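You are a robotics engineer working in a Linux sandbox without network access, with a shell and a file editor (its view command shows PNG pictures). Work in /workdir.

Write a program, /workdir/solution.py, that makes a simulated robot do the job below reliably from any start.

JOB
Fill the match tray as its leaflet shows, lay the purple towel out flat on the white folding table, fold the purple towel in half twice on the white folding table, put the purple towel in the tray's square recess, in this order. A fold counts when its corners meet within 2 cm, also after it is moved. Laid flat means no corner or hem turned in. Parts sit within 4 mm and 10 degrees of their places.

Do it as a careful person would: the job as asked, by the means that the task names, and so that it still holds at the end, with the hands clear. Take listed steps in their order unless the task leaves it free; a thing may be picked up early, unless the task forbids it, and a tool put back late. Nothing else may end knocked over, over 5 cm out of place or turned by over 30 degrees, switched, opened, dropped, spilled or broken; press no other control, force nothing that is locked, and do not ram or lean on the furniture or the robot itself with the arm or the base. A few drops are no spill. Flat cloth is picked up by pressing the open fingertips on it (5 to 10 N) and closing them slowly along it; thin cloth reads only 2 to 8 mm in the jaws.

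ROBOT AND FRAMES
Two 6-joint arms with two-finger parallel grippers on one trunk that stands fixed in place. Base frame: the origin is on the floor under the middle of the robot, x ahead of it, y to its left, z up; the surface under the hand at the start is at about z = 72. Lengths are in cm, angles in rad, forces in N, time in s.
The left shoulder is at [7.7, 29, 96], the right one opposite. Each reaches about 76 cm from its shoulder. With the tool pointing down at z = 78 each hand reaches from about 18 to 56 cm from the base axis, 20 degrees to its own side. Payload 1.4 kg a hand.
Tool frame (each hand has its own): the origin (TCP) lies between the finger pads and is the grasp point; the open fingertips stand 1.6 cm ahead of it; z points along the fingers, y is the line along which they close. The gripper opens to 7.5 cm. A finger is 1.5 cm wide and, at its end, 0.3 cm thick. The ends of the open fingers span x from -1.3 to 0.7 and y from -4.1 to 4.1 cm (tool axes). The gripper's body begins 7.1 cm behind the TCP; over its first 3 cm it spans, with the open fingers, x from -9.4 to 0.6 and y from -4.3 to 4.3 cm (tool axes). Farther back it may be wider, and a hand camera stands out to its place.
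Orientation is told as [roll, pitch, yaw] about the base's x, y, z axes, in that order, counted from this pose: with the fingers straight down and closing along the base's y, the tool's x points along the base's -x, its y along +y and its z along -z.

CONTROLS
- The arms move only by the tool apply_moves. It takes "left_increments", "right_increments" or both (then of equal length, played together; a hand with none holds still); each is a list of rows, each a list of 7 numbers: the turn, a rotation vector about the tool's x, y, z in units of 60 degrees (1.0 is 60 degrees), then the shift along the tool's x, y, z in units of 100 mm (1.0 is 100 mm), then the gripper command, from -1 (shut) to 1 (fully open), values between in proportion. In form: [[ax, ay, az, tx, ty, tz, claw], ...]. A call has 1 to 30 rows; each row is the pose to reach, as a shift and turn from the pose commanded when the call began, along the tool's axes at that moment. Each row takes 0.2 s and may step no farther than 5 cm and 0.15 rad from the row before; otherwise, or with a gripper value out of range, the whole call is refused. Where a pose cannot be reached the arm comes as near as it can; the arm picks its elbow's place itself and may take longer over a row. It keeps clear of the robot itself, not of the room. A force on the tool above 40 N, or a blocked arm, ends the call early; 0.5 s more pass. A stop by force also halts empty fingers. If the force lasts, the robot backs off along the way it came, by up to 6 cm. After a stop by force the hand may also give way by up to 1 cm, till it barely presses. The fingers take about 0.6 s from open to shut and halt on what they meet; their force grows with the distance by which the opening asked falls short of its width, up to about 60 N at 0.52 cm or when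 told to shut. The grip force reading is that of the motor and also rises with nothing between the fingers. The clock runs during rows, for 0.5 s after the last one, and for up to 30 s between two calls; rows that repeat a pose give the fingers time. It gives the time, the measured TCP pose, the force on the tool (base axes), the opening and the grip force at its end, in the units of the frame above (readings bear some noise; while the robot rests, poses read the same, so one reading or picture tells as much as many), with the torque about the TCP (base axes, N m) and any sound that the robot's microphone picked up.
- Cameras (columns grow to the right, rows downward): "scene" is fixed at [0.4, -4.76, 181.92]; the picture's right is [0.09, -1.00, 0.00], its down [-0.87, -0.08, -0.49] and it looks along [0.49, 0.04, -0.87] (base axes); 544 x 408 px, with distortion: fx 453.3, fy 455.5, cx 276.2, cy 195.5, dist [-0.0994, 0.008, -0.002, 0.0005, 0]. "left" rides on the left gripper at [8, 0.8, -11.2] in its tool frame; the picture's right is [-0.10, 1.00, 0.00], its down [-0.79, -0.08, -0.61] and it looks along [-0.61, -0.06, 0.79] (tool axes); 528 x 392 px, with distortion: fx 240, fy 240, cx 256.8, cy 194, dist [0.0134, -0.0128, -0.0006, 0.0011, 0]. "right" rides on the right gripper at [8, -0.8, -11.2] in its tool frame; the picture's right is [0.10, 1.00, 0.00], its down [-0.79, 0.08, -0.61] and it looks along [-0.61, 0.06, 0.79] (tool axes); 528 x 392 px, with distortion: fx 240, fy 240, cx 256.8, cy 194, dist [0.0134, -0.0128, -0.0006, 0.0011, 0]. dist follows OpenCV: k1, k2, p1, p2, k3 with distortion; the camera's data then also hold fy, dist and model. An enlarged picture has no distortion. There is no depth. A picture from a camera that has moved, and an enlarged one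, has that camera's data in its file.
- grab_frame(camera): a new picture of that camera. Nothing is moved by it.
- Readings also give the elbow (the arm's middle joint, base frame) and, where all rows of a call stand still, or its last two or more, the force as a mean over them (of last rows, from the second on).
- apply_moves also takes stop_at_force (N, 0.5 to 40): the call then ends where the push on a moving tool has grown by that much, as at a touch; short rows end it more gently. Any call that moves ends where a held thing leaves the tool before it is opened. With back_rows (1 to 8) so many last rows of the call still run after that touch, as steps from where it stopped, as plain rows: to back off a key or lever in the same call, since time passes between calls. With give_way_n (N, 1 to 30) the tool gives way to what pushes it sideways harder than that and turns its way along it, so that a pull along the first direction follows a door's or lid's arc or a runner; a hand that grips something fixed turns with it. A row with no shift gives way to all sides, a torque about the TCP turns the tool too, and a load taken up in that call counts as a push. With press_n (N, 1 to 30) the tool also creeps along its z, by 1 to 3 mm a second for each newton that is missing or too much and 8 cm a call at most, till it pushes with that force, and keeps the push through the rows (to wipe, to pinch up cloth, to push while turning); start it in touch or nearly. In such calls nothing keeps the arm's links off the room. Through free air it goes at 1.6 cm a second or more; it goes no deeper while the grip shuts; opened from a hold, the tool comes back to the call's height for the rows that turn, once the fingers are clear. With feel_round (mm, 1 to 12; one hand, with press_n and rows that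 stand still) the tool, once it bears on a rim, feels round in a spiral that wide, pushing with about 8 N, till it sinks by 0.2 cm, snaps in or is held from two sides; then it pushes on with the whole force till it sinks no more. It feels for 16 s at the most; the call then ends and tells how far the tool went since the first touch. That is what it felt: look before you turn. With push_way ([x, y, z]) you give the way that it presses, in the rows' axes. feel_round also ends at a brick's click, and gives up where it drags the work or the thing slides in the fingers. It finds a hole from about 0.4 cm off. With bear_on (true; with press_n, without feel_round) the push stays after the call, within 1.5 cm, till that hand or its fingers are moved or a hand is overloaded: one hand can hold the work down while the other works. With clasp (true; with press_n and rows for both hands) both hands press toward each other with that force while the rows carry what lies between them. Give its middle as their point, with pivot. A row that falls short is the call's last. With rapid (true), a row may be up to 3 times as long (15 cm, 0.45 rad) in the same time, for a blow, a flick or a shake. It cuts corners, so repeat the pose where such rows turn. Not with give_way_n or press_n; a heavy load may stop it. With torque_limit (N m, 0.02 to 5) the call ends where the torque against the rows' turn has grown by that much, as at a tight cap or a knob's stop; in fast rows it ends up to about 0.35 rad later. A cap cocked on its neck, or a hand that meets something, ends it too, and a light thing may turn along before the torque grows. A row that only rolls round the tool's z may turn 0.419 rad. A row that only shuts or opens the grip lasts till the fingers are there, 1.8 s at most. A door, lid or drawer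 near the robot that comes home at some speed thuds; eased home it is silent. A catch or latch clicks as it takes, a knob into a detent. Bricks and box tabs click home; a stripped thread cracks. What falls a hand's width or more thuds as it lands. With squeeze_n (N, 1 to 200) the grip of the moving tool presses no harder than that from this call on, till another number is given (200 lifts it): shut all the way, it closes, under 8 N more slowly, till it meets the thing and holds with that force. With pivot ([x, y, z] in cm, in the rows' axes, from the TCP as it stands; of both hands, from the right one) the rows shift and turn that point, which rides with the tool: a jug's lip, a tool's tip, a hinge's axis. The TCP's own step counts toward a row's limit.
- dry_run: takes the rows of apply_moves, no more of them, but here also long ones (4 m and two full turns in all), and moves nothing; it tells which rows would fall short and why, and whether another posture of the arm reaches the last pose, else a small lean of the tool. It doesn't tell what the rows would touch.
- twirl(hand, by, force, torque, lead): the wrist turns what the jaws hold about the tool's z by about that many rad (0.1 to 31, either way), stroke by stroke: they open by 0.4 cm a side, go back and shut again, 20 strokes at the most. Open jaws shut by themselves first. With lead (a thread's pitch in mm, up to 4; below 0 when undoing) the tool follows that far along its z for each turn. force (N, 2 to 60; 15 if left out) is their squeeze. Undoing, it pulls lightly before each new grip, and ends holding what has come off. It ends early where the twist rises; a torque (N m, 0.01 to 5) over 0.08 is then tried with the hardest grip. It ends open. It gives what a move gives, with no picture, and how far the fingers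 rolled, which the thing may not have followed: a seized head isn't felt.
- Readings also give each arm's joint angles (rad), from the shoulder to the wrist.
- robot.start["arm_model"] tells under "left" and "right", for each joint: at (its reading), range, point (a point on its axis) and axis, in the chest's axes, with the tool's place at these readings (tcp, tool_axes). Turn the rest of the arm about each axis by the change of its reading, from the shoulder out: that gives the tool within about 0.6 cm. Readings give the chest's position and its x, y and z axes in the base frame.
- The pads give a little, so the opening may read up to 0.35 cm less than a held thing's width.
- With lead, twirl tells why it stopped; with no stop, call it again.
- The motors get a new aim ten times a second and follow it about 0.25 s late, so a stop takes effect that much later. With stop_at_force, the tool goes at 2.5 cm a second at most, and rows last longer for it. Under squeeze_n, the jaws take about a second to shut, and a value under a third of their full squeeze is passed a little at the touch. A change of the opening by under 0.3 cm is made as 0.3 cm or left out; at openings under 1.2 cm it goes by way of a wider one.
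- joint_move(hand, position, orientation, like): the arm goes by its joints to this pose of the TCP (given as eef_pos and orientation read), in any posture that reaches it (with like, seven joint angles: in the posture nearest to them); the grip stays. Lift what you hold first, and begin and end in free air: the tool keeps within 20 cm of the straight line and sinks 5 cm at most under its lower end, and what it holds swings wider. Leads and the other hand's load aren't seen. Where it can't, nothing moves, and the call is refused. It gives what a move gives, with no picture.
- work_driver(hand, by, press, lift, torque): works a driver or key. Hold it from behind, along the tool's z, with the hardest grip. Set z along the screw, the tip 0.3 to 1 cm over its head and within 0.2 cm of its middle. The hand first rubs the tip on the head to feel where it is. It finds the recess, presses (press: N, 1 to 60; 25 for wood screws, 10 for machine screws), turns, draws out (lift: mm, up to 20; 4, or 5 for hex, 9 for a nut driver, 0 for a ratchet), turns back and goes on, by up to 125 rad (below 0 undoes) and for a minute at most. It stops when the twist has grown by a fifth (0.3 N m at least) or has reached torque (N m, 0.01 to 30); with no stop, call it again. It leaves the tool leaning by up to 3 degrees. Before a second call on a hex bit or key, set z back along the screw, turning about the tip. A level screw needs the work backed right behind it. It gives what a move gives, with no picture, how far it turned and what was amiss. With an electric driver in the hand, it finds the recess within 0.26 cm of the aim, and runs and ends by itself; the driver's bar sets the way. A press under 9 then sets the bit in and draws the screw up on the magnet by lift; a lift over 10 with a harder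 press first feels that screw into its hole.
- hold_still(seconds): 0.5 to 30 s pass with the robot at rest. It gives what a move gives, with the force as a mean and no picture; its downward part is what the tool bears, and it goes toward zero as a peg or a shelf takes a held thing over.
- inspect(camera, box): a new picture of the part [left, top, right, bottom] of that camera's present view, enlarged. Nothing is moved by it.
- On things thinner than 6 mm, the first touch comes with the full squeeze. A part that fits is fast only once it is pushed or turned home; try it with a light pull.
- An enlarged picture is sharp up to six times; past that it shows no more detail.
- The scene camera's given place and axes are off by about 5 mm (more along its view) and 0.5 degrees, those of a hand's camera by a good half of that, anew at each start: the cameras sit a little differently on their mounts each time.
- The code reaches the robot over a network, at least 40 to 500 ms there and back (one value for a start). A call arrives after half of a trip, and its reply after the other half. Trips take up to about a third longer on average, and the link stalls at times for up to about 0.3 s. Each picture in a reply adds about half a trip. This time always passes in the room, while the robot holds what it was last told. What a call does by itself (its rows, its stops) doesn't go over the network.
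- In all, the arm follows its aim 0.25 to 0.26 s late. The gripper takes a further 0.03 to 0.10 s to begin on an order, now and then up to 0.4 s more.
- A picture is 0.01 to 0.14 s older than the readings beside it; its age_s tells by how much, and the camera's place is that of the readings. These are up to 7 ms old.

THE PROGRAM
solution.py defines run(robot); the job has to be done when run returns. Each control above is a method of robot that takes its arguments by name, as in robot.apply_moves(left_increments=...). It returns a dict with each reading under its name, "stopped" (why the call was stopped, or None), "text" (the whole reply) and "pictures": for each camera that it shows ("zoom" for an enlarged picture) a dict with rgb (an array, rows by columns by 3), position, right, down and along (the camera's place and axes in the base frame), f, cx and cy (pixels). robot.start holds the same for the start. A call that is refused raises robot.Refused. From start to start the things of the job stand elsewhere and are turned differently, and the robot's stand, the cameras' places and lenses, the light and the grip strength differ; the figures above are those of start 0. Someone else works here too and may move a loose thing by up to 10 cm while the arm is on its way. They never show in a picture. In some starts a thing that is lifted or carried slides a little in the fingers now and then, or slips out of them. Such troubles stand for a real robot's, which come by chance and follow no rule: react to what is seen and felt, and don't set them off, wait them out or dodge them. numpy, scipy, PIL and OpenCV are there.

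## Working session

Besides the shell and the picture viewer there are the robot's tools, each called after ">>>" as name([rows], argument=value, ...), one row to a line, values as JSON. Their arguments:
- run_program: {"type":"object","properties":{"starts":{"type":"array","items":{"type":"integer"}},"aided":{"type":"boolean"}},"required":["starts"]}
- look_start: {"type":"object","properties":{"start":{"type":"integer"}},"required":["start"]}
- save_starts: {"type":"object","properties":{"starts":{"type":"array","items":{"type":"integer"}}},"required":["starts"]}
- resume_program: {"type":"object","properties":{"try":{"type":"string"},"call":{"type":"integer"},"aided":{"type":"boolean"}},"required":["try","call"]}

Start 0 reads:
time: 0.0
left_eef_pos: [30.59, 13.89, 99.3]
left_orientation: [0.005, -0.014, -0.005]
left_ft_force: [-0.4, 0.7, -0.4]
left_wrist_torque: [0.0, -0.03, 0.0]
left_finger_gap: 7.5
left_gripper_force: 0.0
left_joint angles: [0.513, 0.22, 0.0, 1.527, 1.386, 1.581, 0.508]
left_elbow: [12.8, 26.19, 121.81]
right_eef_pos: [34.47, -19.42, 93.77]
right_orientation: [0.016, -0.012, 0.002]
right_ft_force: [-0.5, -0.2, 0.6]
right_wrist_torque: [-0.03, -0.01, -0.05]
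right_finger_gap: 7.5
right_gripper_force: 0.0
right_joint angles: [0.305, 0.276, 0.0, 1.677, 1.173, 1.559, 0.305]
right_elbow: [14.8, -27.19, 121.4]
chest position: [-0.02, 0.02, 96.01]
chest axes: [[1.0, 0.0, 0.0], [0.0, 1.0, 0.0], [0.0, 0.0, 1.0]]
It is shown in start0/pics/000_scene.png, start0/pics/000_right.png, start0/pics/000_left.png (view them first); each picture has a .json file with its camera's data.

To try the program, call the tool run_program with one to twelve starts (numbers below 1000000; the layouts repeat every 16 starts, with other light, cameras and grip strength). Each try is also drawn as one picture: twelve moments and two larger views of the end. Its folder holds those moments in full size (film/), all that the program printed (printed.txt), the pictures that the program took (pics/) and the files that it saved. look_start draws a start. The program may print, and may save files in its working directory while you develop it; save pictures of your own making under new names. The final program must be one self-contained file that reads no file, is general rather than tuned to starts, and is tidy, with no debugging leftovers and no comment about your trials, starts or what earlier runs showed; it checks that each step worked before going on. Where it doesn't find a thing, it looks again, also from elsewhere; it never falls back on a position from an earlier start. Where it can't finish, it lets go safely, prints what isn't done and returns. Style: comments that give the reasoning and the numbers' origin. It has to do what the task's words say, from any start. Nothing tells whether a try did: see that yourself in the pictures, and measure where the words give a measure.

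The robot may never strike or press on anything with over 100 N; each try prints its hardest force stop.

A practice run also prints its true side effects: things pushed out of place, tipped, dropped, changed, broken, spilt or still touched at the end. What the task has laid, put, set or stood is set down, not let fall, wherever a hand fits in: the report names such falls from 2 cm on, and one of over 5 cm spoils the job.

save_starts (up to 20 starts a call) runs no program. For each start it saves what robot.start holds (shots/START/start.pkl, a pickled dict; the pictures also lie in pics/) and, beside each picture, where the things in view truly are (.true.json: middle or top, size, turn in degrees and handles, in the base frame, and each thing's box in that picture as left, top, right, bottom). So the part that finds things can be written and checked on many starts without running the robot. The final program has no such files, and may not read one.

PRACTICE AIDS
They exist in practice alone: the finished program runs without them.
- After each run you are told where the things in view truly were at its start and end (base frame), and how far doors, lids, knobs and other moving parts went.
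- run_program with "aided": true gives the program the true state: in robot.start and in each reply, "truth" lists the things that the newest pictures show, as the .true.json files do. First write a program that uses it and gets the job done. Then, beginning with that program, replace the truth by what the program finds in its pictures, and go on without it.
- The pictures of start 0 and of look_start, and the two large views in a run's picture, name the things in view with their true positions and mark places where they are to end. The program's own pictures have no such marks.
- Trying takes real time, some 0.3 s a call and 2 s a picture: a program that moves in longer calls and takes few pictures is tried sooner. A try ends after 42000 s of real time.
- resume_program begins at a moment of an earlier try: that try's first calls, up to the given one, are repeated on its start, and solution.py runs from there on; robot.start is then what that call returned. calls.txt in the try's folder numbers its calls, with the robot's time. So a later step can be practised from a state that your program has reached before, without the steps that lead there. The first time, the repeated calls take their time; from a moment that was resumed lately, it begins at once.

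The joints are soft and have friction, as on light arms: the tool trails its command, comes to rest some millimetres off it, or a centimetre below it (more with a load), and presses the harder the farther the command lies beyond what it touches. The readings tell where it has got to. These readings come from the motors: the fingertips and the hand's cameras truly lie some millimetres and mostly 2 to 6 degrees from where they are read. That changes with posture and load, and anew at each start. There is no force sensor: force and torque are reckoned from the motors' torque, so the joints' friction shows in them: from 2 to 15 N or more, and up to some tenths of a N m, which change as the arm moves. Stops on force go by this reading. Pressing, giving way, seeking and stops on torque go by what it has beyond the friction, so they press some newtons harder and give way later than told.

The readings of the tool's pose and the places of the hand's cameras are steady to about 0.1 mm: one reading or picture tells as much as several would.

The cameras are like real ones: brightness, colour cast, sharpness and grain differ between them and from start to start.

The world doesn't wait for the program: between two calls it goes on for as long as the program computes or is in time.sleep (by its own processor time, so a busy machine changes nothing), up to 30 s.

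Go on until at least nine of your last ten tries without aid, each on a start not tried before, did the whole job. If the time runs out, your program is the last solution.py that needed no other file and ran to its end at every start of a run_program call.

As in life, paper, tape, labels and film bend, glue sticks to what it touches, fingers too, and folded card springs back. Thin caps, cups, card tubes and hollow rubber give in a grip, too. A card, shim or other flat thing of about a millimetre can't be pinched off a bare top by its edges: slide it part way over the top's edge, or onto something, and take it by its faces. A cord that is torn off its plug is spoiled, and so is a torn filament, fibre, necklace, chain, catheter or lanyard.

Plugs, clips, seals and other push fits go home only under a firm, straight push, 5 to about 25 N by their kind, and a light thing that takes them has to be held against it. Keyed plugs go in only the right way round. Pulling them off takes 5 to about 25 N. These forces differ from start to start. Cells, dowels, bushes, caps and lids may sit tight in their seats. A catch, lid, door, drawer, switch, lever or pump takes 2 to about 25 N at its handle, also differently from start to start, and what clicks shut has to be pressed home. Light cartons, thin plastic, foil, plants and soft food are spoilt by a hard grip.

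```bash
cd /workdir; ls -laR . | head -50; cat start0/pics/*.json; nproc; free -g; python3 -c "import cv2, scipy, numpy; print(cv2.__version__, scipy.__version__, numpy.__version__)"
```

```text
.:
total 16
drwxr-xr-x  4 agent agent 4096 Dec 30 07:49 .
drwxr-xr-x 22 root  root  4096 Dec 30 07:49 ..
drwxr-xr-x  2 agent agent 4096 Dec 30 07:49 pics
drwxr-xr-x  3 agent agent 4096 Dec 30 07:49 start0

./pics:
total 8
drwxr-xr-x 2 agent agent 4096 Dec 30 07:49 .
drwxr-xr-x 4 agent agent 4096 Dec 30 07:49 ..

./start0:
total 12
drwxr-xr-x 3 agent agent 4096 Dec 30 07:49 .
drwxr-xr-x 4 agent agent 4096 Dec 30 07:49 ..
drwxr-xr-x 2 agent agent 4096 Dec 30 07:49 pics

./start0/pics:
total 880
drwxr-xr-x 2 agent agent   4096 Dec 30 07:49 .
drwxr-xr-x 3 agent agent   4096 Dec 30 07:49 ..
-rw-r--r-- 1 agent agent    275 Jan  1  1970 000_left.json
-rw-r--r-- 1 agent agent 279686 Jan  1  1970 000_left.png
-rw-r--r-- 1 agent agent    274 Jan  1  1970 000_right.json
-rw-r--r-- 1 agent agent 286448 Jan  1  1970 000_right.png
-rw-r--r-- 1 agent agent    270 Jan  1  1970 000_scene.json
-rw-r--r-- 1 agent agent 310982 Jan  1  1970 000_scene.png
{"position": [22.53, 14.64, 110.28], "right": [0.1027, 0.9947, 0.0064], "down": [0.7786, -0.0844, 0.6218], "along": [0.6191, -0.059, -0.7832], "f": 240.0, "cx": 256.8, "cy": 194.0, "fy": 240.0, "dist": [0.0134, -0.0128, -0.0006, 0.0011, 0], "model": "radial", "age_s": 0.023}{"position": [26.31, -20.32, 104.8], "right": [-0.0983, 0.995, 0.0163], "down": [0.7804, 0.0669, 0.6217], "along": [0.6176, 0.0739, -0.7831], "f": 240.0, "cx": 256.8, "cy": 194.0, "fy": 240.0, "dist": [0.0134, -0.0128, -0.0006, 0.0011, 0], "model": "radial", "age_s": 0.038}{"position": [0.4, -4.76, 181.92], "right": [0.0897, -0.996, 0.0], "down": [-0.8697, -0.0783, -0.4874], "along":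 [0.4854, 0.0437, -0.8732], "f": 453.3, "cx": 276.2, "cy": 195.5, "fy": 455.5, "dist": [-0.0994, 0.008, -0.002, 0.0005, 0], "model": "radial", "age_s": 0.033}2
               total        used        free      shared  buff/cache   available
Mem:               3           0           3           0           0           3
Swap:              0           0           0
4.12.0 1.16.1 2.3.5
```

View /workdir/start0/pics/000_scene.png

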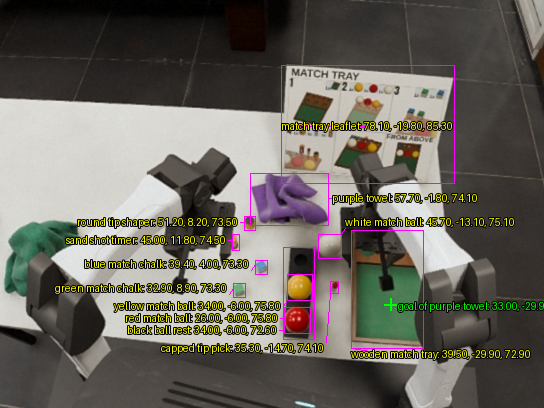

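View /workdir/start0/pics/000_right.png

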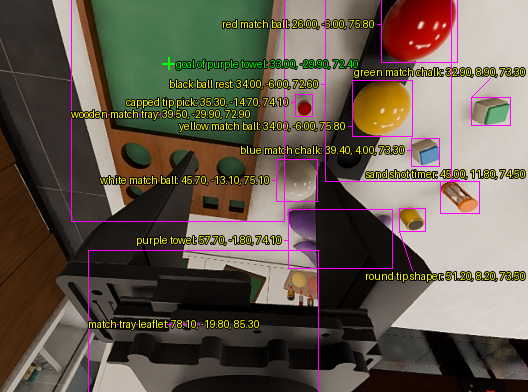

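View /workdir/start0/pics/000_left.png

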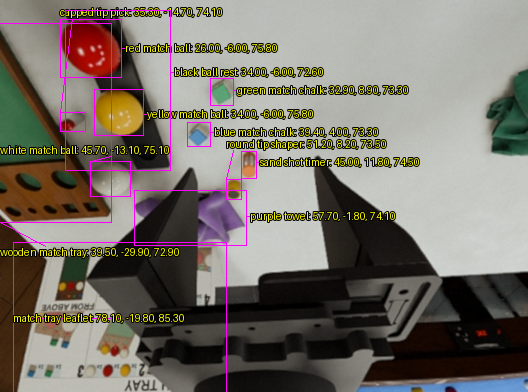

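>>> save_starts(starts=[0,1,2,3,4,5,6,7,8,9,10,11,12,13,14,15])

```text
shots/0: start.pkl, pics/000_scene.true.json, pics/000_right.true.json, pics/000_left.true.json
shots/1: start.pkl, pics/000_scene.true.json, pics/000_right.true.json, pics/000_left.true.json
shots/2: start.pkl, pics/000_scene.true.json, pics/000_right.true.json, pics/000_left.true.json
shots/3: start.pkl, pics/000_scene.true.json, pics/000_right.true.json, pics/000_left.true.json
shots/4: start.pkl, pics/000_scene.true.json, pics/000_right.true.json, pics/000_left.true.json
shots/5: start.pkl, pics/000_scene.true.json, pics/000_right.true.json, pics/000_left.true.json
shots/6: start.pkl, pics/000_scene.true.json, pics/000_right.true.json, pics/000_left.true.json
shots/7: start.pkl, pics/000_scene.true.json, pics/000_right.true.json, pics/000_left.true.json
shots/8: start.pkl, pics/000_scene.true.json, pics/000_right.true.json, pics/000_left.true.json
shots/9: start.pkl, pics/000_scene.true.json, pics/000_right.true.json, pics/000_left.true.json
shots/10: start.pkl, pics/000_scene.true.json, pics/000_right.true.json, pics/000_left.true.json
shots/11: start.pkl, pics/000_scene.true.json, pics/000_right.true.json, pics/000_left.true.json
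shots/12: start.pkl, pics/000_scene.true.json, pics/000_right.true.json, pics/000_left.true.json
shots/13: start.pkl, pics/000_scene.true.json, pics/000_right.true.json, pics/000_left.true.json
shots/14: start.pkl, pics/000_scene.true.json, pics/000_right.true.json, pics/000_left.true.json
shots/15: start.pkl, pics/000_scene.true.json, pics/000_right.true.json, pics/000_left.true.json
```

>>> look_start(start=1)

```text
time: 0.0
left_eef_pos: [31.47, 10.95, 93.85]
left_orientation: [-0.015, -0.005, -0.005]
left_ft_force: [0.3, -0.8, -0.3]
left_wrist_torque: [0.01, 0.01, 0.02]
left_finger_gap: 7.49
left_gripper_force: 0.0
left_joint angles: [0.562, 0.312, 0.0, 1.628, 1.189, 1.559, 0.557]
left_elbow: [14.51, 24.62, 121.08]
right_eef_pos: [38.23, -21.21, 93.72]
right_orientation: [0.014, -0.005, 0.002]
right_ft_force: [-0.3, -0.1, -0.7]
right_wrist_torque: [-0.01, 0.0, 0.0]
right_finger_gap: 7.49
right_gripper_force: 0.0
right_joint angles: [0.229, 0.403, 0.0, 1.508, 1.222, 1.559, 0.229]
right_elbow: [17.99, -27.2, 120.3]
chest position: [-0.0, 0.02, 96.0]
chest axes: [[1.0, 0.0, 0.0], [0.0, 1.0, 0.0], [0.0, 0.0, 1.0]]
pictures: runs/002_start1/pics/000_scene.png, runs/002_start1/pics/000_right.png, runs/002_start1/pics/000_left.png
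```

```bash
cd /workdir; ls -R . | head -60; cat shots/0/pics/000_scene.true.json; python3 -c "
import pickle
d=pickle.load(open('shots/0/start.pkl','rb'))
for k,v in d.items():
    if k=='pictures':
        for c,p in v.items(): print(c,{a:(b if a!='rgb' else b.shape) for a,b in p.items()})
    else: print(k,':',v)
"
```

```text
.:
pics
runs
shots
start0

./pics:

./runs:
002_start1

./runs/002_start1:
pics

./runs/002_start1/pics:
000_left.json
000_left.png
000_right.json
000_right.png
000_scene.json
000_scene.png

./shots:
0
1
10
11
12
13
14
15
2
3
4
5
6
7
8
9

./shots/0:
pics
start.pkl

./shots/0/pics:
000_left.json
000_left.png
000_left.true.json
000_right.json
000_right.png
000_right.true.json
000_scene.json
000_scene.png
000_scene.true.json

./shots/1:
pics
start.pkl

./shots/1/pics:
{"time_s": 0.0, "things": [{"name": "red match ball", "centre": [26.0, -6.0, 75.8], "size": [6.2, 6.2, 6.2], "yaw": -90.0, "tilt": 0, "foot_top_z": [72.7, 78.8], "box": [284, 307, 310, 333]}, {"name": "yellow match ball", "centre": [34.0, -6.0, 75.8], "size": [6.2, 6.2, 6.2], "yaw": -90.0, "tilt": 0, "foot_top_z": [72.7, 78.8], "box": [287, 274, 312, 300]}, {"name": "white match ball", "centre": [45.7, -13.1, 75.1], "size": [6.2, 6.2, 6.2], "yaw": 39.0, "tilt": 0, "foot_top_z": [72.0, 78.1], "box": [318, 234, 341, 258]}, {"name": "blue match chalk", "centre": [39.4, 4.0, 73.3], "size": [2.4, 2.4, 2.7], "yaw": 36.0, "tilt": 0, "foot_top_z": [72.0, 74.7], "box": [255, 260, 267, 274]}, {"name": "green match chalk", "centre": [32.9, 8.9, 73.3], "size": [2.4, 2.4, 2.7], "yaw": 24.0, "tilt": 0, "foot_top_z": [72.0, 74.7], "box": [233, 283, 245, 297]}, {"name": "sand shot timer", "centre": [45.0, 11.8, 74.5], "size": [2.4, 2.4, 5.0], "yaw": -7.0, "tilt": 0, "foot_top_z": [72.0, 77.0], "box":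 [232, 234, 239, 250]}, {"name": "capped tip pick", "centre": [35.3, -14.7, 74.1], "size": [1.6, 1.6, 4.2], "yaw": 19.0, "tilt": 0, "foot_top_z": [72.0, 76.2], "box": [330, 281, 338, 293]}, {"name": "round tip shaper", "centre": [51.2, 8.2, 73.5], "size": [2.8, 2.8, 3.0], "yaw": -161.0, "tilt": 0, "foot_top_z": [72.0, 75.0], "box": [244, 216, 255, 230]}, {"name": "purple towel", "centre": [57.7, -1.8, 74.1], "corners": [[62.6, 9.3, 72.8], [52.2, 5.2, 72.7], [53.9, -12.5, 73.5], [66.8, -3.2, 73.8]], "top_z": 77.3, "own_corners": [[52.9, -2.4, 72.4], [56.5, -10.9, 72.5], [62.8, -9.4, 72.3], [62.6, 9.3, 72.8]], "lies_open": 0.36, "box": [250, 173, 328, 225]}, {"name": "white folding table", "top": [54.0, 30.0, 72.0], "size": [147.0, 70.0], "yaw": -90.0}, {"name": "tray's square recess", "top": [33.0, -29.9, 72.4], "size": [19.2, 18.6], "yaw": -90.0}, {"name": "wooden match tray", "centre": [39.5, -29.9, 72.9], "size": [21.2, 33.6, 1.8], "yaw": -90.0, "tilt": 0, "foot_top_z": [72.0, 73.8], "box": [351, 230, 423, 348]}, {"name": "black ball rest", "centre": [34.0, -6.0, 72.6], "size": [6.0, 23.0, 1.2], "yaw": -90.0, "tilt": 0, "foot_top_z": [72.0, 73.2], "box": [283, 247, 314, 339]}, {"name": "match tray leaflet", "centre": [78.1, -19.8, 85.3], "size": [42.0, 19.3, 26.5], "yaw": -91.0, "tilt": 0, "foot_top_z": [72.0, 98.5], "box": [281, 65, 454, 183]}]}stopped : None
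text : time: 0.0
left_eef_pos: [30.59, 13.89, 99.3]
left_orientation: [0.005, -0.014, -0.005]
left_ft_force: [-0.4, 0.7, -0.4]
left_wrist_torque: [0.0, -0.03, 0.0]
left_finger_gap: 7.5
left_gripper_force: 0.0
left_joint angles: [0.513, 0.22, 0.0, 1.527, 1.386, 1.581, 0.508]
left_elbow: [12.8, 26.19, 121.81]
right_eef_pos: [34.47, -19.42, 93.77]
right_orientation: [0.016, -0.012, 0.002]
right_ft_force: [-0.5, -0.2, 0.6]
right_wrist_torque: [-0.03, -0.01, -0.05]
right_finger_gap: 7.5
right_gripper_force: 0.0
right_joint angles: [0.305, 0.276, 0.0, 1.677, 1.173, 1.559, 0.305]
right_elbow: [14.8, -27.19, 121.4]
chest position: [-0.02, 0.02, 96.01]
chest axes: [[1.0, 0.0, 0.0], [0.0, 1.0, 0.0], [0.0, 0.0, 1.0]]
time : 0.0
left_eef_pos : [30.59, 13.89, 99.3]
left_orientation : [0.005, -0.014, -0.005]
left_ft_force : [-0.4, 0.7, -0.4]
left_wrist_torque : [0.0, -0.03, 0.0]
left_finger_gap : 7.5
left_gripper_force : 0.0
left_joint angles : [0.513, 0.22, 0.0, 1.527, 1.386, 1.581, 0.508]
left_elbow : [12.8, 26.19, 121.81]
right_eef_pos : [34.47, -19.42, 93.77]
right_orientation : [0.016, -0.012, 0.002]
right_ft_force : [-0.5, -0.2, 0.6]
right_wrist_torque : [-0.03, -0.01, -0.05]
right_finger_gap : 7.5
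right_gripper_force : 0.0
right_joint angles : [0.305, 0.276, 0.0, 1.677, 1.173, 1.559, 0.305]
right_elbow : [14.8, -27.19, 121.4]
chest position : [-0.02, 0.02, 96.01]
chest axes : [[1.0, 0.0, 0.0], [0.0, 1.0, 0.0], [0.0, 0.0, 1.0]]
scene {'position': array([  0.4 ,  -4.76, 181.92]), 'right': array([ 0.0897, -0.996 ,  0.    ]), 'down': array([-0.8697, -0.0783, -0.4874]), 'along': array([ 0.4854,  0.0437, -0.8732]), 'f': 453.3, 'cx': 276.2, 'cy': 195.5, 'fy': 455.5, 'dist': array([-0.0994,  0.008 , -0.002 ,  0.0005,  0.    ]), 'model': 'radial', 'age_s': 0.033, 'rgb': (408, 544, 3)}
right {'position': array([ 26.31, -20.32, 104.8 ]), 'right': array([-0.0983,  0.995 ,  0.0163]), 'down': array([0.7804, 0.0669, 0.6217]), 'along': array([ 0.6176,  0.0739, -0.7831]), 'f': 240.0, 'cx': 256.8, 'cy': 194.0, 'fy': 240.0, 'dist': array([ 0.0134, -0.0128, -0.0006,  0.0011,  0.    ]), 'model': 'radial', 'age_s': 0.038, 'rgb': (392, 528, 3)}
left {'position': array([ 22.53,  14.64, 110.28]), 'right': array([0.1027, 0.9947, 0.0064]), 'down': array([ 0.7786, -0.0844,  0.6218]), 'along': array([ 0.6191, -0.059 , -0.7832]), 'f': 240.0, 'cx': 256.8, 'cy': 194.0, 'fy': 240.0, 'dist': array([ 0.0134, -0.0128, -0.0006,  0.0011,  0.    ]), 'model': 'radial', 'age_s': 0.023, 'rgb': (392, 528, 3)}
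arm_model : {'left': {'at': [0.51295, 0.22009, 0.0, 1.52681, 1.38509, 1.58127, 0.50789], 'range': [[-2.58309, 3.01942], [-1.53589, 2.05949], [0.0, 0.0], [0.03491, 3.05433], [-1.53589, 1.53589], [0.03491, 3.10669], [-2.05949, 2.05949]], 'point': [[6.0, 30.0, -4.09], [7.74, 29.02, 0.0], [7.74, 29.02, 0.0], [12.76, 26.19, 25.76], [34.7, 13.84, 27.38], [38.2, 11.87, 20.02], [34.81, 13.82, 16.45]], 'axis': [[0.0, 0.0, -1.0], [0.4907, 0.8713, 0.0], [0.0, 0.0, 0.0], [0.4907, 0.8713, 0.0], [0.4907, 0.8713, 0.0], [0.8713, -0.4907, 0.0096], [-0.0135, -0.0044, 0.9999]], 'slides': [False, False, False, False, False, False, False], 'tcp': [30.59, 13.9, 3.29], 'tool_axes': [[-0.9999, 0.0049, -0.0134], [0.0049, 1.0, 0.0045], [0.0135, 0.0044, -0.9999]]}, 'right': {'at': [0.30578, 0.27541, 0.0, 1.67726, 1.17304, 1.5584, 0.30473], 'range': [[-2.58309, 3.01942], [-1.53589, 2.05949], [0.0, 0.0], [0.03491, 3.05433], [-1.53589, 1.53589], [0.03491, 3.10669], [-2.05949, 2.05949]], 'point': [[6.0, -30.0, -4.09], [7.91, -29.4, 0.0], [7.91, -29.4, 0.0], [14.75, -27.23, 25.4], [38.57, -19.71, 21.84], [42.44, -18.49, 14.5], [38.72, -19.62, 10.91]], 'axis': [[0.0, 0.0, 1.0], [-0.3011, 0.9536, 0.0], [0.0, 0.0, 0.0], [-0.3011, 0.9536, 0.0], [-0.3011, 0.9536, 0.0], [-0.9535, -0.3011, -0.0158], [0.0114, 0.0166, -0.9998]], 'slides': [False, False, False, False, False, False, False], 'tcp': [34.47, -19.41, -2.23], 'tool_axes': [[-0.9999, -0.0011, -0.0114], [-0.0013, 0.9999, 0.0166], [0.0114, 0.0166, -0.9998]]}}
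```

View /workdir/runs/002_start1/pics/000_scene.png

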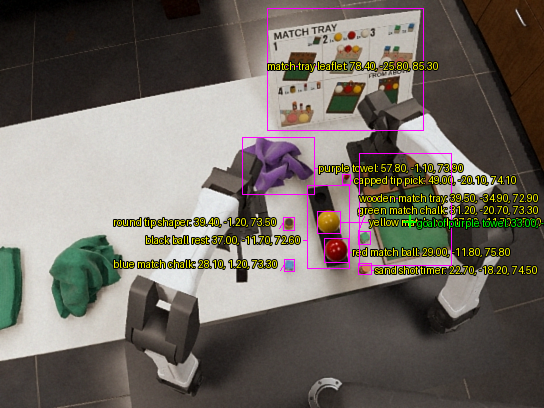

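```bash
cd /workdir; mkdir -p tmp; cat > tmp/mont.py <<'E'
import pickle, numpy as np, cv2, json
for g in range(4):
    ims=[]
    for s in range(4*g,4*g+4):
        d=pickle.load(open(f'shots/{s}/start.pkl','rb'))
        im=d['pictures']['scene']['rgb'][:,:,::-1].copy()
        print(s, im.shape, d['pictures']['scene']['position'], d['pictures']['scene']['along'], d['pictures']['scene']['f'])
        im=cv2.resize(im,(816,612),interpolation=cv2.INTER_CUBIC)
        cv2.putText(im,str(s),(10,30),0,1,(0,255,255),2)
        ims.append(im)
    cv2.imwrite(f'tmp/m{g}.png',np.vstack([np.hstack(ims[:2]),np.hstack(ims[2:])]))
for s in range(16):
    T={}
    for c in ['scene','left','right']:
        for t in json.load(open(f'shots/{s}/pics/000_{c}.true.json'))['things']: T[t['name']]=t
    print('---',s)
    for n,t in T.items():
        print('  ',n,t.get('centre',t.get('top')),t.get('size'),t.get('yaw'),t.get('own_corners',''),t.get('lies_open',''), t.get('top_z',''))
E
python3 tmp/mont.py
```

```text
0 (408, 544, 3) [  0.4   -4.76 181.92] [ 0.4854  0.0437 -0.8732] 453.3
1 (408, 544, 3) [ 11.1    8.42 182.71] [ 0.3203 -0.0669 -0.945 ] 405.7
2 (408, 544, 3) [ 74.64 -34.89 166.52] [-0.3067  0.5485 -0.7779] 376.9
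3 (408, 544, 3) [ 14.73  10.86 187.91] [ 0.2036 -0.0025 -0.9791] 352.6
4 (408, 544, 3) [ -4.62  11.6  216.73] [ 0.3959 -0.0646 -0.916 ] 513.6
5 (408, 544, 3) [ -0.16 -83.02 146.9 ] [ 0.3502  0.7005 -0.6218] 397.5
6 (408, 544, 3) [ -7.04   6.94 215.24] [ 0.4215 -0.0359 -0.9061] 513.6
7 (408, 544, 3) [ -0.66   0.63 184.08] [ 0.4065 -0.0832 -0.9099] 482.2
8 (408, 544, 3) [ -2.85 -77.5  151.53] [ 0.3488  0.6648 -0.6606] 385.1
9 (408, 544, 3) [ 19.57 -83.64 148.65] [ 0.1852  0.7531 -0.6313] 407.6
10 (408, 544, 3) [  4.68   5.83 221.17] [ 0.3012 -0.0104 -0.9535] 513.6
11 (408, 544, 3) [ 17.41 -64.79 158.66] [ 0.1696  0.6743 -0.7187] 385.6
12 (408, 544, 3) [  5.29   8.21 183.91] [ 0.3325 -0.1793 -0.9259] 412.3
13 (408, 544, 3) [  7.26  11.91 218.93] [ 0.2709 -0.0469 -0.9615] 513.6
14 (408, 544, 3) [ 10.17  12.54 184.15] [ 0.2998 -0.0694 -0.9515] 398.6
15 (408, 544, 3) [ 17.6    8.71 185.14] [ 0.2575 -0.0542 -0.9647] 396.9
--- 0
   red match ball [26.0, -6.0, 75.8] [6.2, 6.2, 6.2] -90.0   
   yellow match ball [34.0, -6.0, 75.8] [6.2, 6.2, 6.2] -90.0   
   white match ball [45.7, -13.1, 75.1] [6.2, 6.2, 6.2] 39.0   
   blue match chalk [39.4, 4.0, 73.3] [2.4, 2.4, 2.7] 36.0   
   green match chalk [32.9, 8.9, 73.3] [2.4, 2.4, 2.7] 24.0   
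   sand shot timer [45.0, 11.8, 74.5] [2.4, 2.4, 5.0] -7.0   
   capped tip pick [35.3, -14.7, 74.1] [1.6, 1.6, 4.2] 19.0   
   round tip shaper [51.2, 8.2, 73.5] [2.8, 2.8, 3.0] -161.0   
   purple towel [57.7, -1.8, 74.1] None None [[52.9, -2.4, 72.4], [56.5, -10.9, 72.5], [62.8, -9.4, 72.3], [62.6, 9.3, 72.8]] 0.36 77.3
   white folding table [54.0, 30.0, 72.0] [147.0, 70.0] -90.0   
   tray's square recess [33.0, -29.9, 72.4] [19.2, 18.6] -90.0   
   wooden match tray [39.5, -29.9, 72.9] [21.2, 33.6, 1.8] -90.0   
   black ball rest [34.0, -6.0, 72.6] [6.0, 23.0, 1.2] -90.0   
   match tray leaflet [78.1, -19.8, 85.3] [42.0, 19.3, 26.5] -91.0   
--- 1
   red match ball [29.0, -11.8, 75.8] [6.2, 6.2, 6.2] -89.0   
   yellow match ball [37.0, -11.7, 75.8] [6.2, 6.2, 6.2] -89.0   
   white match ball [42.1, 8.8, 75.1] [6.2, 6.2, 6.2] -98.0   
   blue match chalk [28.1, 1.2, 73.3] [2.4, 2.4, 2.7] -21.0   
   green match chalk [31.2, -20.7, 73.3] [2.4, 2.4, 2.7] -73.0   
   sand shot timer [22.7, -18.2, 74.5] [2.4, 2.4, 5.0] 144.0   
   capped tip pick [49.0, -20.1, 74.1] [1.6, 1.6, 4.2] -7.0   
   round tip shaper [39.4, -1.2, 73.5] [2.8, 2.8, 3.0] -28.0   
   purple towel [57.8, -1.1, 73.9] None None [[51.2, -2.5, 72.5], [53.2, -11.8, 72.3], [59.5, -9.4, 73.4], [64.9, 8.4, 72.6]] 0.35 77.4
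   white folding table [54.0, 25.0, 72.0] [147.0, 70.0] -90.0   
   tray's square recess [33.0, -34.9, 72.4] [19.2, 18.6] -90.0   
   black ball rest [37.0, -11.7, 72.6] [6.0, 23.0, 1.2] -89.0   
   wooden match tray [39.5, -34.9, 72.9] [21.2, 33.6, 1.8] -90.0   
   match tray leaflet [78.4, -25.8, 85.3] [42.0, 19.3, 26.5] -91.0   
--- 2
   red match ball [33.2, 10.6, 75.8] [6.2, 6.2, 6.2] -45.0   
   yellow match ball [38.9, 16.3, 75.8] [6.2, 6.2, 6.2] -45.0   
   white match ball [33.3, 37.3, 75.1] [6.2, 6.2, 6.2] -119.0   
   blue match chalk [45.8, 9.8, 73.3] [2.4, 2.4, 2.7] -73.0   
   green match chalk [19.3, 22.5, 73.3] [2.4, 2.4, 2.7] 170.0   
   sand shot timer [30.6, 18.7, 74.5] [2.4, 2.4, 5.0] -133.0   
   capped tip pick [42.7, 6.7, 74.1] [1.6, 1.6, 4.2] -29.0   
   round tip shaper [52.3, 25.2, 73.5] [2.8, 2.8, 3.0] 132.0   
   purple towel [56.6, 34.8, 73.8] None None [[52.4, 30.0, 72.3], [61.5, 28.7, 72.4], [64.3, 32.0, 72.5], [50.9, 47.8, 72.4]] 0.4 76.8
   white folding table [27.6, 55.9, 72.0] [147.0, 70.0] -45.0   
   tray's square recess [55.1, -1.4, 72.4] [19.2, 18.6] -45.0   
   black ball rest [38.9, 16.3, 72.6] [6.0, 23.0, 1.2] -45.0   
   wooden match tray [59.7, 3.2, 72.9] [21.2, 33.6, 1.8] -45.0   
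--- 3
   red match ball [21.0, 4.0, 75.8] [6.2, 6.2, 6.2] -90.0   
   yellow match ball [29.0, 4.0, 75.8] [6.2, 6.2, 6.2] -90.0   
   white match ball [26.0, 20.7, 75.1] [6.2, 6.2, 6.2] 10.0   
   blue match chalk [17.5, -4.0, 73.3] [2.4, 2.4, 2.7] -117.0   
   green match chalk [56.3, -2.7, 73.3] [2.4, 2.4, 2.7] -47.0   
   sand shot timer [56.0, 22.7, 74.5] [2.4, 2.4, 5.0] -58.0   
   capped tip pick [22.6, -2.6, 74.1] [1.6, 1.6, 4.2] 118.0   
   round tip shaper [36.6, 11.9, 73.5] [2.8, 2.8, 3.0] 70.0   
   purple towel [54.8, 10.0, 73.9] None None [[48.2, 9.1, 72.3], [53.5, 2.0, 72.4], [57.9, 1.8, 72.6], [60.2, 23.8, 72.8]] 0.39 77.4
   white folding table [49.0, 40.0, 72.0] [147.0, 70.0] -90.0   
   tray's square recess [28.0, -19.9, 72.4] [19.2, 18.6] -90.0   
   black ball rest [29.0, 4.0, 72.6] [6.0, 23.0, 1.2] -90.0   
   wooden match tray [34.5, -19.9, 72.9] [21.2, 33.6, 1.8] -90.0   
   match tray leaflet [74.0, -10.8, 85.3] [42.0, 19.3, 26.5] -92.0   
--- 4
   red match ball [26.0, -6.0, 75.8] [6.2, 6.2, 6.2] -90.0   
   yellow match ball [34.0, -6.0, 75.8] [6.2, 6.2, 6.2] -90.0   
   white match ball [44.7, -11.8, 75.1] [6.2, 6.2, 6.2] -9.0   
   blue match chalk [25.7, 9.4, 73.3] [2.4, 2.4, 2.7] -170.0   
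   green match chalk [26.9, 4.0, 73.3] [2.4, 2.4, 2.7] 47.0   
   sand shot timer [36.0, 4.0, 74.5] [2.4, 2.4, 5.0] 8.0   
   capped tip pick [25.6, -13.5, 74.1] [1.6, 1.6, 4.2] -20.0   
   round tip shaper [34.4, -12.9, 73.5] [2.8, 2.8, 3.0] -36.0   
   purple towel [58.7, -4.6, 73.8] None None [[51.8, -5.5, 72.4], [57.3, -12.7, 72.4], [62.6, -12.3, 72.3], [63.9, 9.1, 72.7]] 0.41 77.0
   white folding table [54.0, 30.0, 72.0] [147.0, 70.0] -90.0   
   tray's square recess [33.0, -29.9, 72.4] [19.2, 18.6] -90.0   
   black ball rest [34.0, -6.0, 72.6] [6.0, 23.0, 1.2] -90.0   
   wooden match tray [39.5, -29.9, 72.9] [21.2, 33.6, 1.8] -90.0   
--- 5
   red match ball [21.0, -11.0, 75.8] [6.2, 6.2, 6.2] -90.0   
   yellow match ball [28.7, -18.0, 75.1] [6.2, 6.2, 6.2] 3.0   
   white match ball [43.7, -10.0, 75.1] [6.2, 6.2, 6.2] -14.0   
   blue match chalk [18.2, 7.3, 73.3] [2.4, 2.4, 2.7] -127.0   
   green match chalk [24.4, -0.5, 73.3] [2.4, 2.4, 2.7] 61.0   
   sand shot timer [35.4, -17.7, 74.5] [2.4, 2.4, 5.0] -98.0   
   capped tip pick [30.8, 1.4, 74.1] [1.6, 1.6, 4.2] 61.0   
   round tip shaper [42.4, -18.8, 73.5] [2.8, 2.8, 3.0] -80.0   
   purple towel [53.7, -7.1, 73.9] None None [[48.2, -7.6, 72.4], [53.3, -16.6, 72.5], [58.4, -14.7, 72.3], [57.6, 4.3, 72.8]] 0.36 77.1
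   white folding table [49.0, 25.0, 72.0] [147.0, 70.0] -90.0   
   tray's square recess [28.0, -34.9, 72.4] [19.2, 18.6] -90.0   
   black ball rest [29.0, -11.0, 72.6] [6.0, 23.0, 1.2] -90.0   
   wooden match tray [34.5, -34.9, 72.9] [21.2, 33.6, 1.8] -90.0   
--- 6
   red match ball [27.9, 10.9, 75.1] [6.2, 6.2, 6.2] -159.0   
   yellow match ball [34.0, -6.0, 75.8] [6.2, 6.2, 6.2] -90.0   
   white match ball [42.0, -6.0, 75.8] [6.2, 6.2, 6.2] -90.0   
   blue match chalk [25.2, -12.6, 73.3] [2.4, 2.4, 2.7] 175.0   
   green match chalk [47.4, -14.2, 73.3] [2.4, 2.4, 2.7] 49.0   
   sand shot timer [37.2, 1.3, 74.5] [2.4, 2.4, 5.0] -72.0   
   capped tip pick [42.0, -13.1, 74.1] [1.6, 1.6, 4.2] -145.0   
   round tip shaper [35.7, 10.6, 73.5] [2.8, 2.8, 3.0] -54.0   
   purple towel [59.9, -3.0, 73.9] None None [[53.3, -4.0, 72.3], [58.6, -11.1, 72.3], [62.7, -11.3, 72.7], [65.3, 10.8, 72.8]] 0.39 77.3
   white folding table [54.0, 30.0, 72.0] [147.0, 70.0] -90.0   
   tray's square recess [33.0, -29.9, 72.4] [19.2, 18.6] -90.0   
   black ball rest [34.0, -6.0, 72.6] [6.0, 23.0, 1.2] -90.0   
   wooden match tray [39.5, -29.9, 72.9] [21.2, 33.6, 1.8] -90.0   
--- 7
   red match ball [19.5, -10.2, 75.8] [6.2, 6.2, 6.2] -101.0   
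   yellow match ball [27.3, -11.8, 75.8] [6.2, 6.2, 6.2] -101.0   
   white match ball [19.6, 4.1, 75.1] [6.2, 6.2, 6.2] 173.0   
   blue match chalk [41.7, 7.5, 73.3] [2.4, 2.4, 2.7] -148.0   
   green match chalk [33.3, 8.0, 73.3] [2.4, 2.4, 2.7] -46.0   
   sand shot timer [34.0, -0.4, 74.5] [2.4, 2.4, 5.0] -110.0   
   capped tip pick [32.7, -19.8, 74.1] [1.6, 1.6, 4.2] -4.0   
   round tip shaper [43.6, -13.3, 73.5] [2.8, 2.8, 3.0] 27.0   
   purple towel [54.4, -3.6, 73.7] None None [[48.4, -4.5, 72.3], [53.3, -12.3, 72.4], [59.7, -11.2, 72.4], [58.3, 10.3, 72.8]] 0.43 76.7
   white folding table [49.0, 25.0, 72.0] [147.0, 70.0] -90.0   
   tray's square recess [28.0, -34.9, 72.4] [19.2, 18.6] -90.0   
   black ball rest [27.3, -11.8, 72.6] [6.0, 23.0, 1.2] -101.0   
   wooden match tray [34.5, -34.9, 72.9] [21.2, 33.6, 1.8] -90.0   
   match tray leaflet [75.0, -20.9, 85.3] [42.0, 19.3, 26.5] -89.0   
--- 8
   red match ball [21.0, -11.0, 75.8] [6.2, 6.2, 6.2] -90.0   
   yellow match ball [35.6, -18.1, 75.1] [6.2, 6.2, 6.2] 35.0   
   white match ball [46.0, 11.0, 75.1] [6.2, 6.2, 6.2] 67.0   
   blue match chalk [52.7, -17.9, 73.3] [2.4, 2.4, 2.7] -174.0   
   green match chalk [25.4, 9.2, 73.3] [2.4, 2.4, 2.7] 116.0   
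   sand shot timer [45.8, -19.7, 74.5] [2.4, 2.4, 5.0] -12.0   
   capped tip pick [25.2, -18.6, 74.1] [1.6, 1.6, 4.2] -94.0   
   round tip shaper [36.6, 6.8, 73.5] [2.8, 2.8, 3.0] -158.0   
   purple towel [52.7, -6.8, 74.1] None None [[47.9, -7.4, 72.4], [51.5, -15.9, 72.5], [57.8, -14.4, 72.3], [57.6, 4.3, 72.8]] 0.36 77.3
   white folding table [49.0, 25.0, 72.0] [147.0, 70.0] -90.0   
   tray's square recess [28.0, -34.9, 72.4] [19.2, 18.6] -90.0   
   black ball rest [29.0, -11.0, 72.6] [6.0, 23.0, 1.2] -90.0   
   wooden match tray [34.5, -34.9, 72.9] [21.2, 33.6, 1.8] -90.0   
--- 9
   red match ball [24.0, -3.4, 75.8] [6.2, 6.2, 6.2] -90.0   
   yellow match ball [32.0, -3.4, 75.8] [6.2, 6.2, 6.2] -90.0   
   white match ball [40.0, -3.3, 75.8] [6.2, 6.2, 6.2] -90.0   
   blue match chalk [26.5, -10.1, 73.3] [2.4, 2.4, 2.7] -87.0   
   green match chalk [36.9, -14.8, 73.3] [2.4, 2.4, 2.7] 81.0   
   sand shot timer [49.4, 9.6, 74.5] [2.4, 2.4, 5.0] 91.0   
   capped tip pick [33.2, 3.6, 74.1] [1.6, 1.6, 4.2] -157.0   
   round tip shaper [59.8, -11.4, 73.5] [2.8, 2.8, 3.0] -91.0   
   purple towel [57.7, -1.8, 74.1] None None [[52.9, -2.4, 72.4], [56.5, -10.9, 72.5], [62.8, -9.4, 72.3], [62.6, 9.3, 72.8]] 0.36 77.3
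   white folding table [54.0, 30.0, 72.0] [147.0, 70.0] -90.0   
   tray's square recess [33.0, -29.9, 72.4] [19.2, 18.6] -90.0   
   black ball rest [32.0, -3.4, 72.6] [6.0, 23.0, 1.2] -90.0   
   wooden match tray [39.5, -29.9, 72.9] [21.2, 33.6, 1.8] -90.0   
--- 10
   red match ball [24.1, -6.3, 75.8] [6.2, 6.2, 6.2] -92.0   
   yellow match ball [41.2, 13.2, 75.1] [6.2, 6.2, 6.2] -19.0   
   white match ball [37.2, 3.1, 75.1] [6.2, 6.2, 6.2] -73.0   
   blue match chalk [23.8, -16.4, 73.3] [2.4, 2.4, 2.7] -79.0   
   green match chalk [33.2, -16.3, 73.3] [2.4, 2.4, 2.7] -79.0   
   sand shot timer [49.9, -14.5, 74.5] [2.4, 2.4, 5.0] -73.0   
   capped tip pick [28.6, -14.6, 74.1] [1.6, 1.6, 4.2] 87.0   
   round tip shaper [48.2, -7.0, 73.5] [2.8, 2.8, 3.0] -84.0   
   purple towel [58.7, 3.3, 73.8] None None [[52.2, 2.7, 72.4], [57.7, -4.5, 72.4], [62.7, -4.2, 72.3], [64.5, 16.2, 72.7]] 0.39 76.8
   white folding table [54.0, 30.0, 72.0] [147.0, 70.0] -90.0   
   tray's square recess [33.0, -29.9, 72.4] [19.2, 18.6] -90.0   
   black ball rest [32.1, -6.6, 72.6] [6.0, 23.0, 1.2] -92.0   
   wooden match tray [39.5, -29.9, 72.9] [21.2, 33.6, 1.8] -90.0   
   match tray leaflet [77.7, -20.5, 85.3] [42.0, 19.3, 26.5] -89.0   
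--- 11
   red match ball [20.1, 3.1, 75.8] [6.2, 6.2, 6.2] -91.0   
   yellow match ball [28.1, 3.0, 75.8] [6.2, 6.2, 6.2] -91.0   
   white match ball [36.1, 2.8, 75.8] [6.2, 6.2, 6.2] -91.0   
   blue match chalk [41.7, 13.4, 73.3] [2.4, 2.4, 2.7] -37.0   
   green match chalk [21.9, -3.7, 73.3] [2.4, 2.4, 2.7] -94.0   
   sand shot timer [31.4, -3.3, 74.5] [2.4, 2.4, 5.0] -92.0   
   capped tip pick [50.8, -6.1, 74.1] [1.6, 1.6, 4.2] -13.0   
   round tip shaper [43.6, 0.2, 73.5] [2.8, 2.8, 3.0] -72.0   
   purple towel [54.0, 11.7, 73.9] None None [[48.3, 11.2, 72.4], [53.5, 3.4, 72.4], [59.7, 4.6, 72.3], [58.1, 24.6, 72.8]] 0.41 77.3
   white folding table [49.0, 40.0, 72.0] [147.0, 70.0] -90.0   
   tray's square recess [28.0, -19.9, 72.4] [19.2, 18.6] -90.0   
   black ball rest [28.1, 3.0, 72.6] [6.0, 23.0, 1.2] -91.0   
   wooden match tray [34.5, -19.9, 72.9] [21.2, 33.6, 1.8] -90.0   
--- 12
   red match ball [19.7, -15.6, 75.8] [6.2, 6.2, 6.2] -89.0   
   yellow match ball [36.2, -4.8, 75.1] [6.2, 6.2, 6.2] -25.0   
   white match ball [44.0, -18.5, 75.1] [6.2, 6.2, 6.2] -142.0   
   blue match chalk [45.8, -25.3, 73.3] [2.4, 2.4, 2.7] 113.0   
   green match chalk [26.3, -23.4, 73.3] [2.4, 2.4, 2.7] -165.0   
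   sand shot timer [31.3, -22.9, 74.5] [2.4, 2.4, 5.0] 16.0   
   capped tip pick [24.4, 0.0, 74.1] [1.6, 1.6, 4.2] -43.0   
   round tip shaper [54.4, -26.1, 73.5] [2.8, 2.8, 3.0] -79.0   
   purple towel [53.2, -11.8, 74.0] None None [[47.9, -12.4, 72.4], [52.5, -21.3, 72.5], [57.7, -19.5, 72.3], [57.6, -0.7, 72.8]] 0.36 77.2
   white folding table [49.0, 20.0, 72.0] [147.0, 70.0] -90.0   
   tray's square recess [28.0, -39.9, 72.4] [19.2, 18.6] -90.0   
   wooden match tray [34.5, -39.9, 72.9] [21.2, 33.6, 1.8] -90.0   
   black ball rest [27.7, -15.5, 72.6] [6.0, 23.0, 1.2] -89.0   
   match tray leaflet [74.1, -30.6, 85.3] [42.0, 19.3, 26.5] -89.0   
--- 13
   red match ball [35.2, 13.6, 75.1] [6.2, 6.2, 6.2] 89.0   
   yellow match ball [34.0, -6.0, 75.8] [6.2, 6.2, 6.2] -90.0   
   white match ball [42.0, -6.0, 75.8] [6.2, 6.2, 6.2] -90.0   
   blue match chalk [24.1, -16.3, 73.3] [2.4, 2.4, 2.7] -98.0   
   green match chalk [28.8, -14.9, 73.3] [2.4, 2.4, 2.7] -20.0   
   sand shot timer [47.2, 2.6, 74.5] [2.4, 2.4, 5.0] -118.0   
   capped tip pick [37.6, -14.4, 74.1] [1.6, 1.6, 4.2] -85.0   
   round tip shaper [49.8, -9.6, 73.5] [2.8, 2.8, 3.0] -164.0   
   purple towel [58.6, -3.7, 74.0] None None [[52.6, -4.9, 72.4], [57.6, -12.9, 72.3], [60.5, -12.0, 72.7], [64.7, 9.1, 72.5]] 0.39 77.4
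   white folding table [54.0, 30.0, 72.0] [147.0, 70.0] -90.0   
   tray's square recess [33.0, -29.9, 72.4] [19.2, 18.6] -90.0   
   black ball rest [34.0, -6.0, 72.6] [6.0, 23.0, 1.2] -90.0   
   wooden match tray [39.5, -29.9, 72.9] [21.2, 33.6, 1.8] -90.0   
--- 14
   red match ball [25.8, -6.2, 75.8] [6.2, 6.2, 6.2] -91.0   
   yellow match ball [31.8, 10.3, 75.1] [6.2, 6.2, 6.2] 172.0   
   white match ball [41.8, -6.6, 75.8] [6.2, 6.2, 6.2] -91.0   
   blue match chalk [36.6, 1.8, 73.3] [2.4, 2.4, 2.7] 53.0   
   green match chalk [28.7, -13.5, 73.3] [2.4, 2.4, 2.7] -35.0   
   sand shot timer [51.8, -15.1, 74.5] [2.4, 2.4, 5.0] 147.0   
   capped tip pick [41.8, 6.4, 74.1] [1.6, 1.6, 4.2] -138.0   
   round tip shaper [22.9, -15.4, 73.5] [2.8, 2.8, 3.0] -80.0   
   purple towel [59.9, -3.4, 73.9] None None [[53.7, -4.0, 72.3], [58.5, -11.6, 72.3], [62.0, -11.4, 72.9], [65.7, 10.0, 72.8]] 0.39 77.3
   white folding table [54.0, 30.0, 72.0] [147.0, 70.0] -90.0   
   tray's square recess [33.0, -29.9, 72.4] [19.2, 18.6] -90.0   
   black ball rest [33.8, -6.4, 72.6] [6.0, 23.0, 1.2] -91.0   
   wooden match tray [39.5, -29.9, 72.9] [21.2, 33.6, 1.8] -90.0   
--- 15
   red match ball [28.2, -12.6, 75.8] [6.2, 6.2, 6.2] -92.0   
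   yellow match ball [36.1, -12.9, 75.8] [6.2, 6.2, 6.2] -92.0   
   white match ball [44.1, -13.1, 75.8] [6.2, 6.2, 6.2] -92.0   
   blue match chalk [35.9, -20.1, 73.3] [2.4, 2.4, 2.7] 113.0   
   green match chalk [51.2, 3.0, 73.3] [2.4, 2.4, 2.7] -68.0   
   sand shot timer [59.7, -17.0, 74.5] [2.4, 2.4, 5.0] -166.0   
   capped tip pick [38.8, 10.9, 74.1] [1.6, 1.6, 4.2] 68.0   
   round tip shaper [37.3, -1.6, 73.5] [2.8, 2.8, 3.0] -13.0   
   purple towel [57.7, -6.8, 74.1] None None [[52.9, -7.4, 72.4], [56.5, -15.9, 72.5], [62.8, -14.4, 72.3], [62.6, 4.3, 72.8]] 0.36 77.3
   white folding table [54.0, 25.0, 72.0] [147.0, 70.0] -90.0   
   tray's square recess [33.0, -34.9, 72.4] [19.2, 18.6] -90.0   
   black ball rest [36.1, -12.9, 72.6] [6.0, 23.0, 1.2] -92.0   
   wooden match tray [39.5, -34.9, 72.9] [21.2, 33.6, 1.8] -90.0   
```

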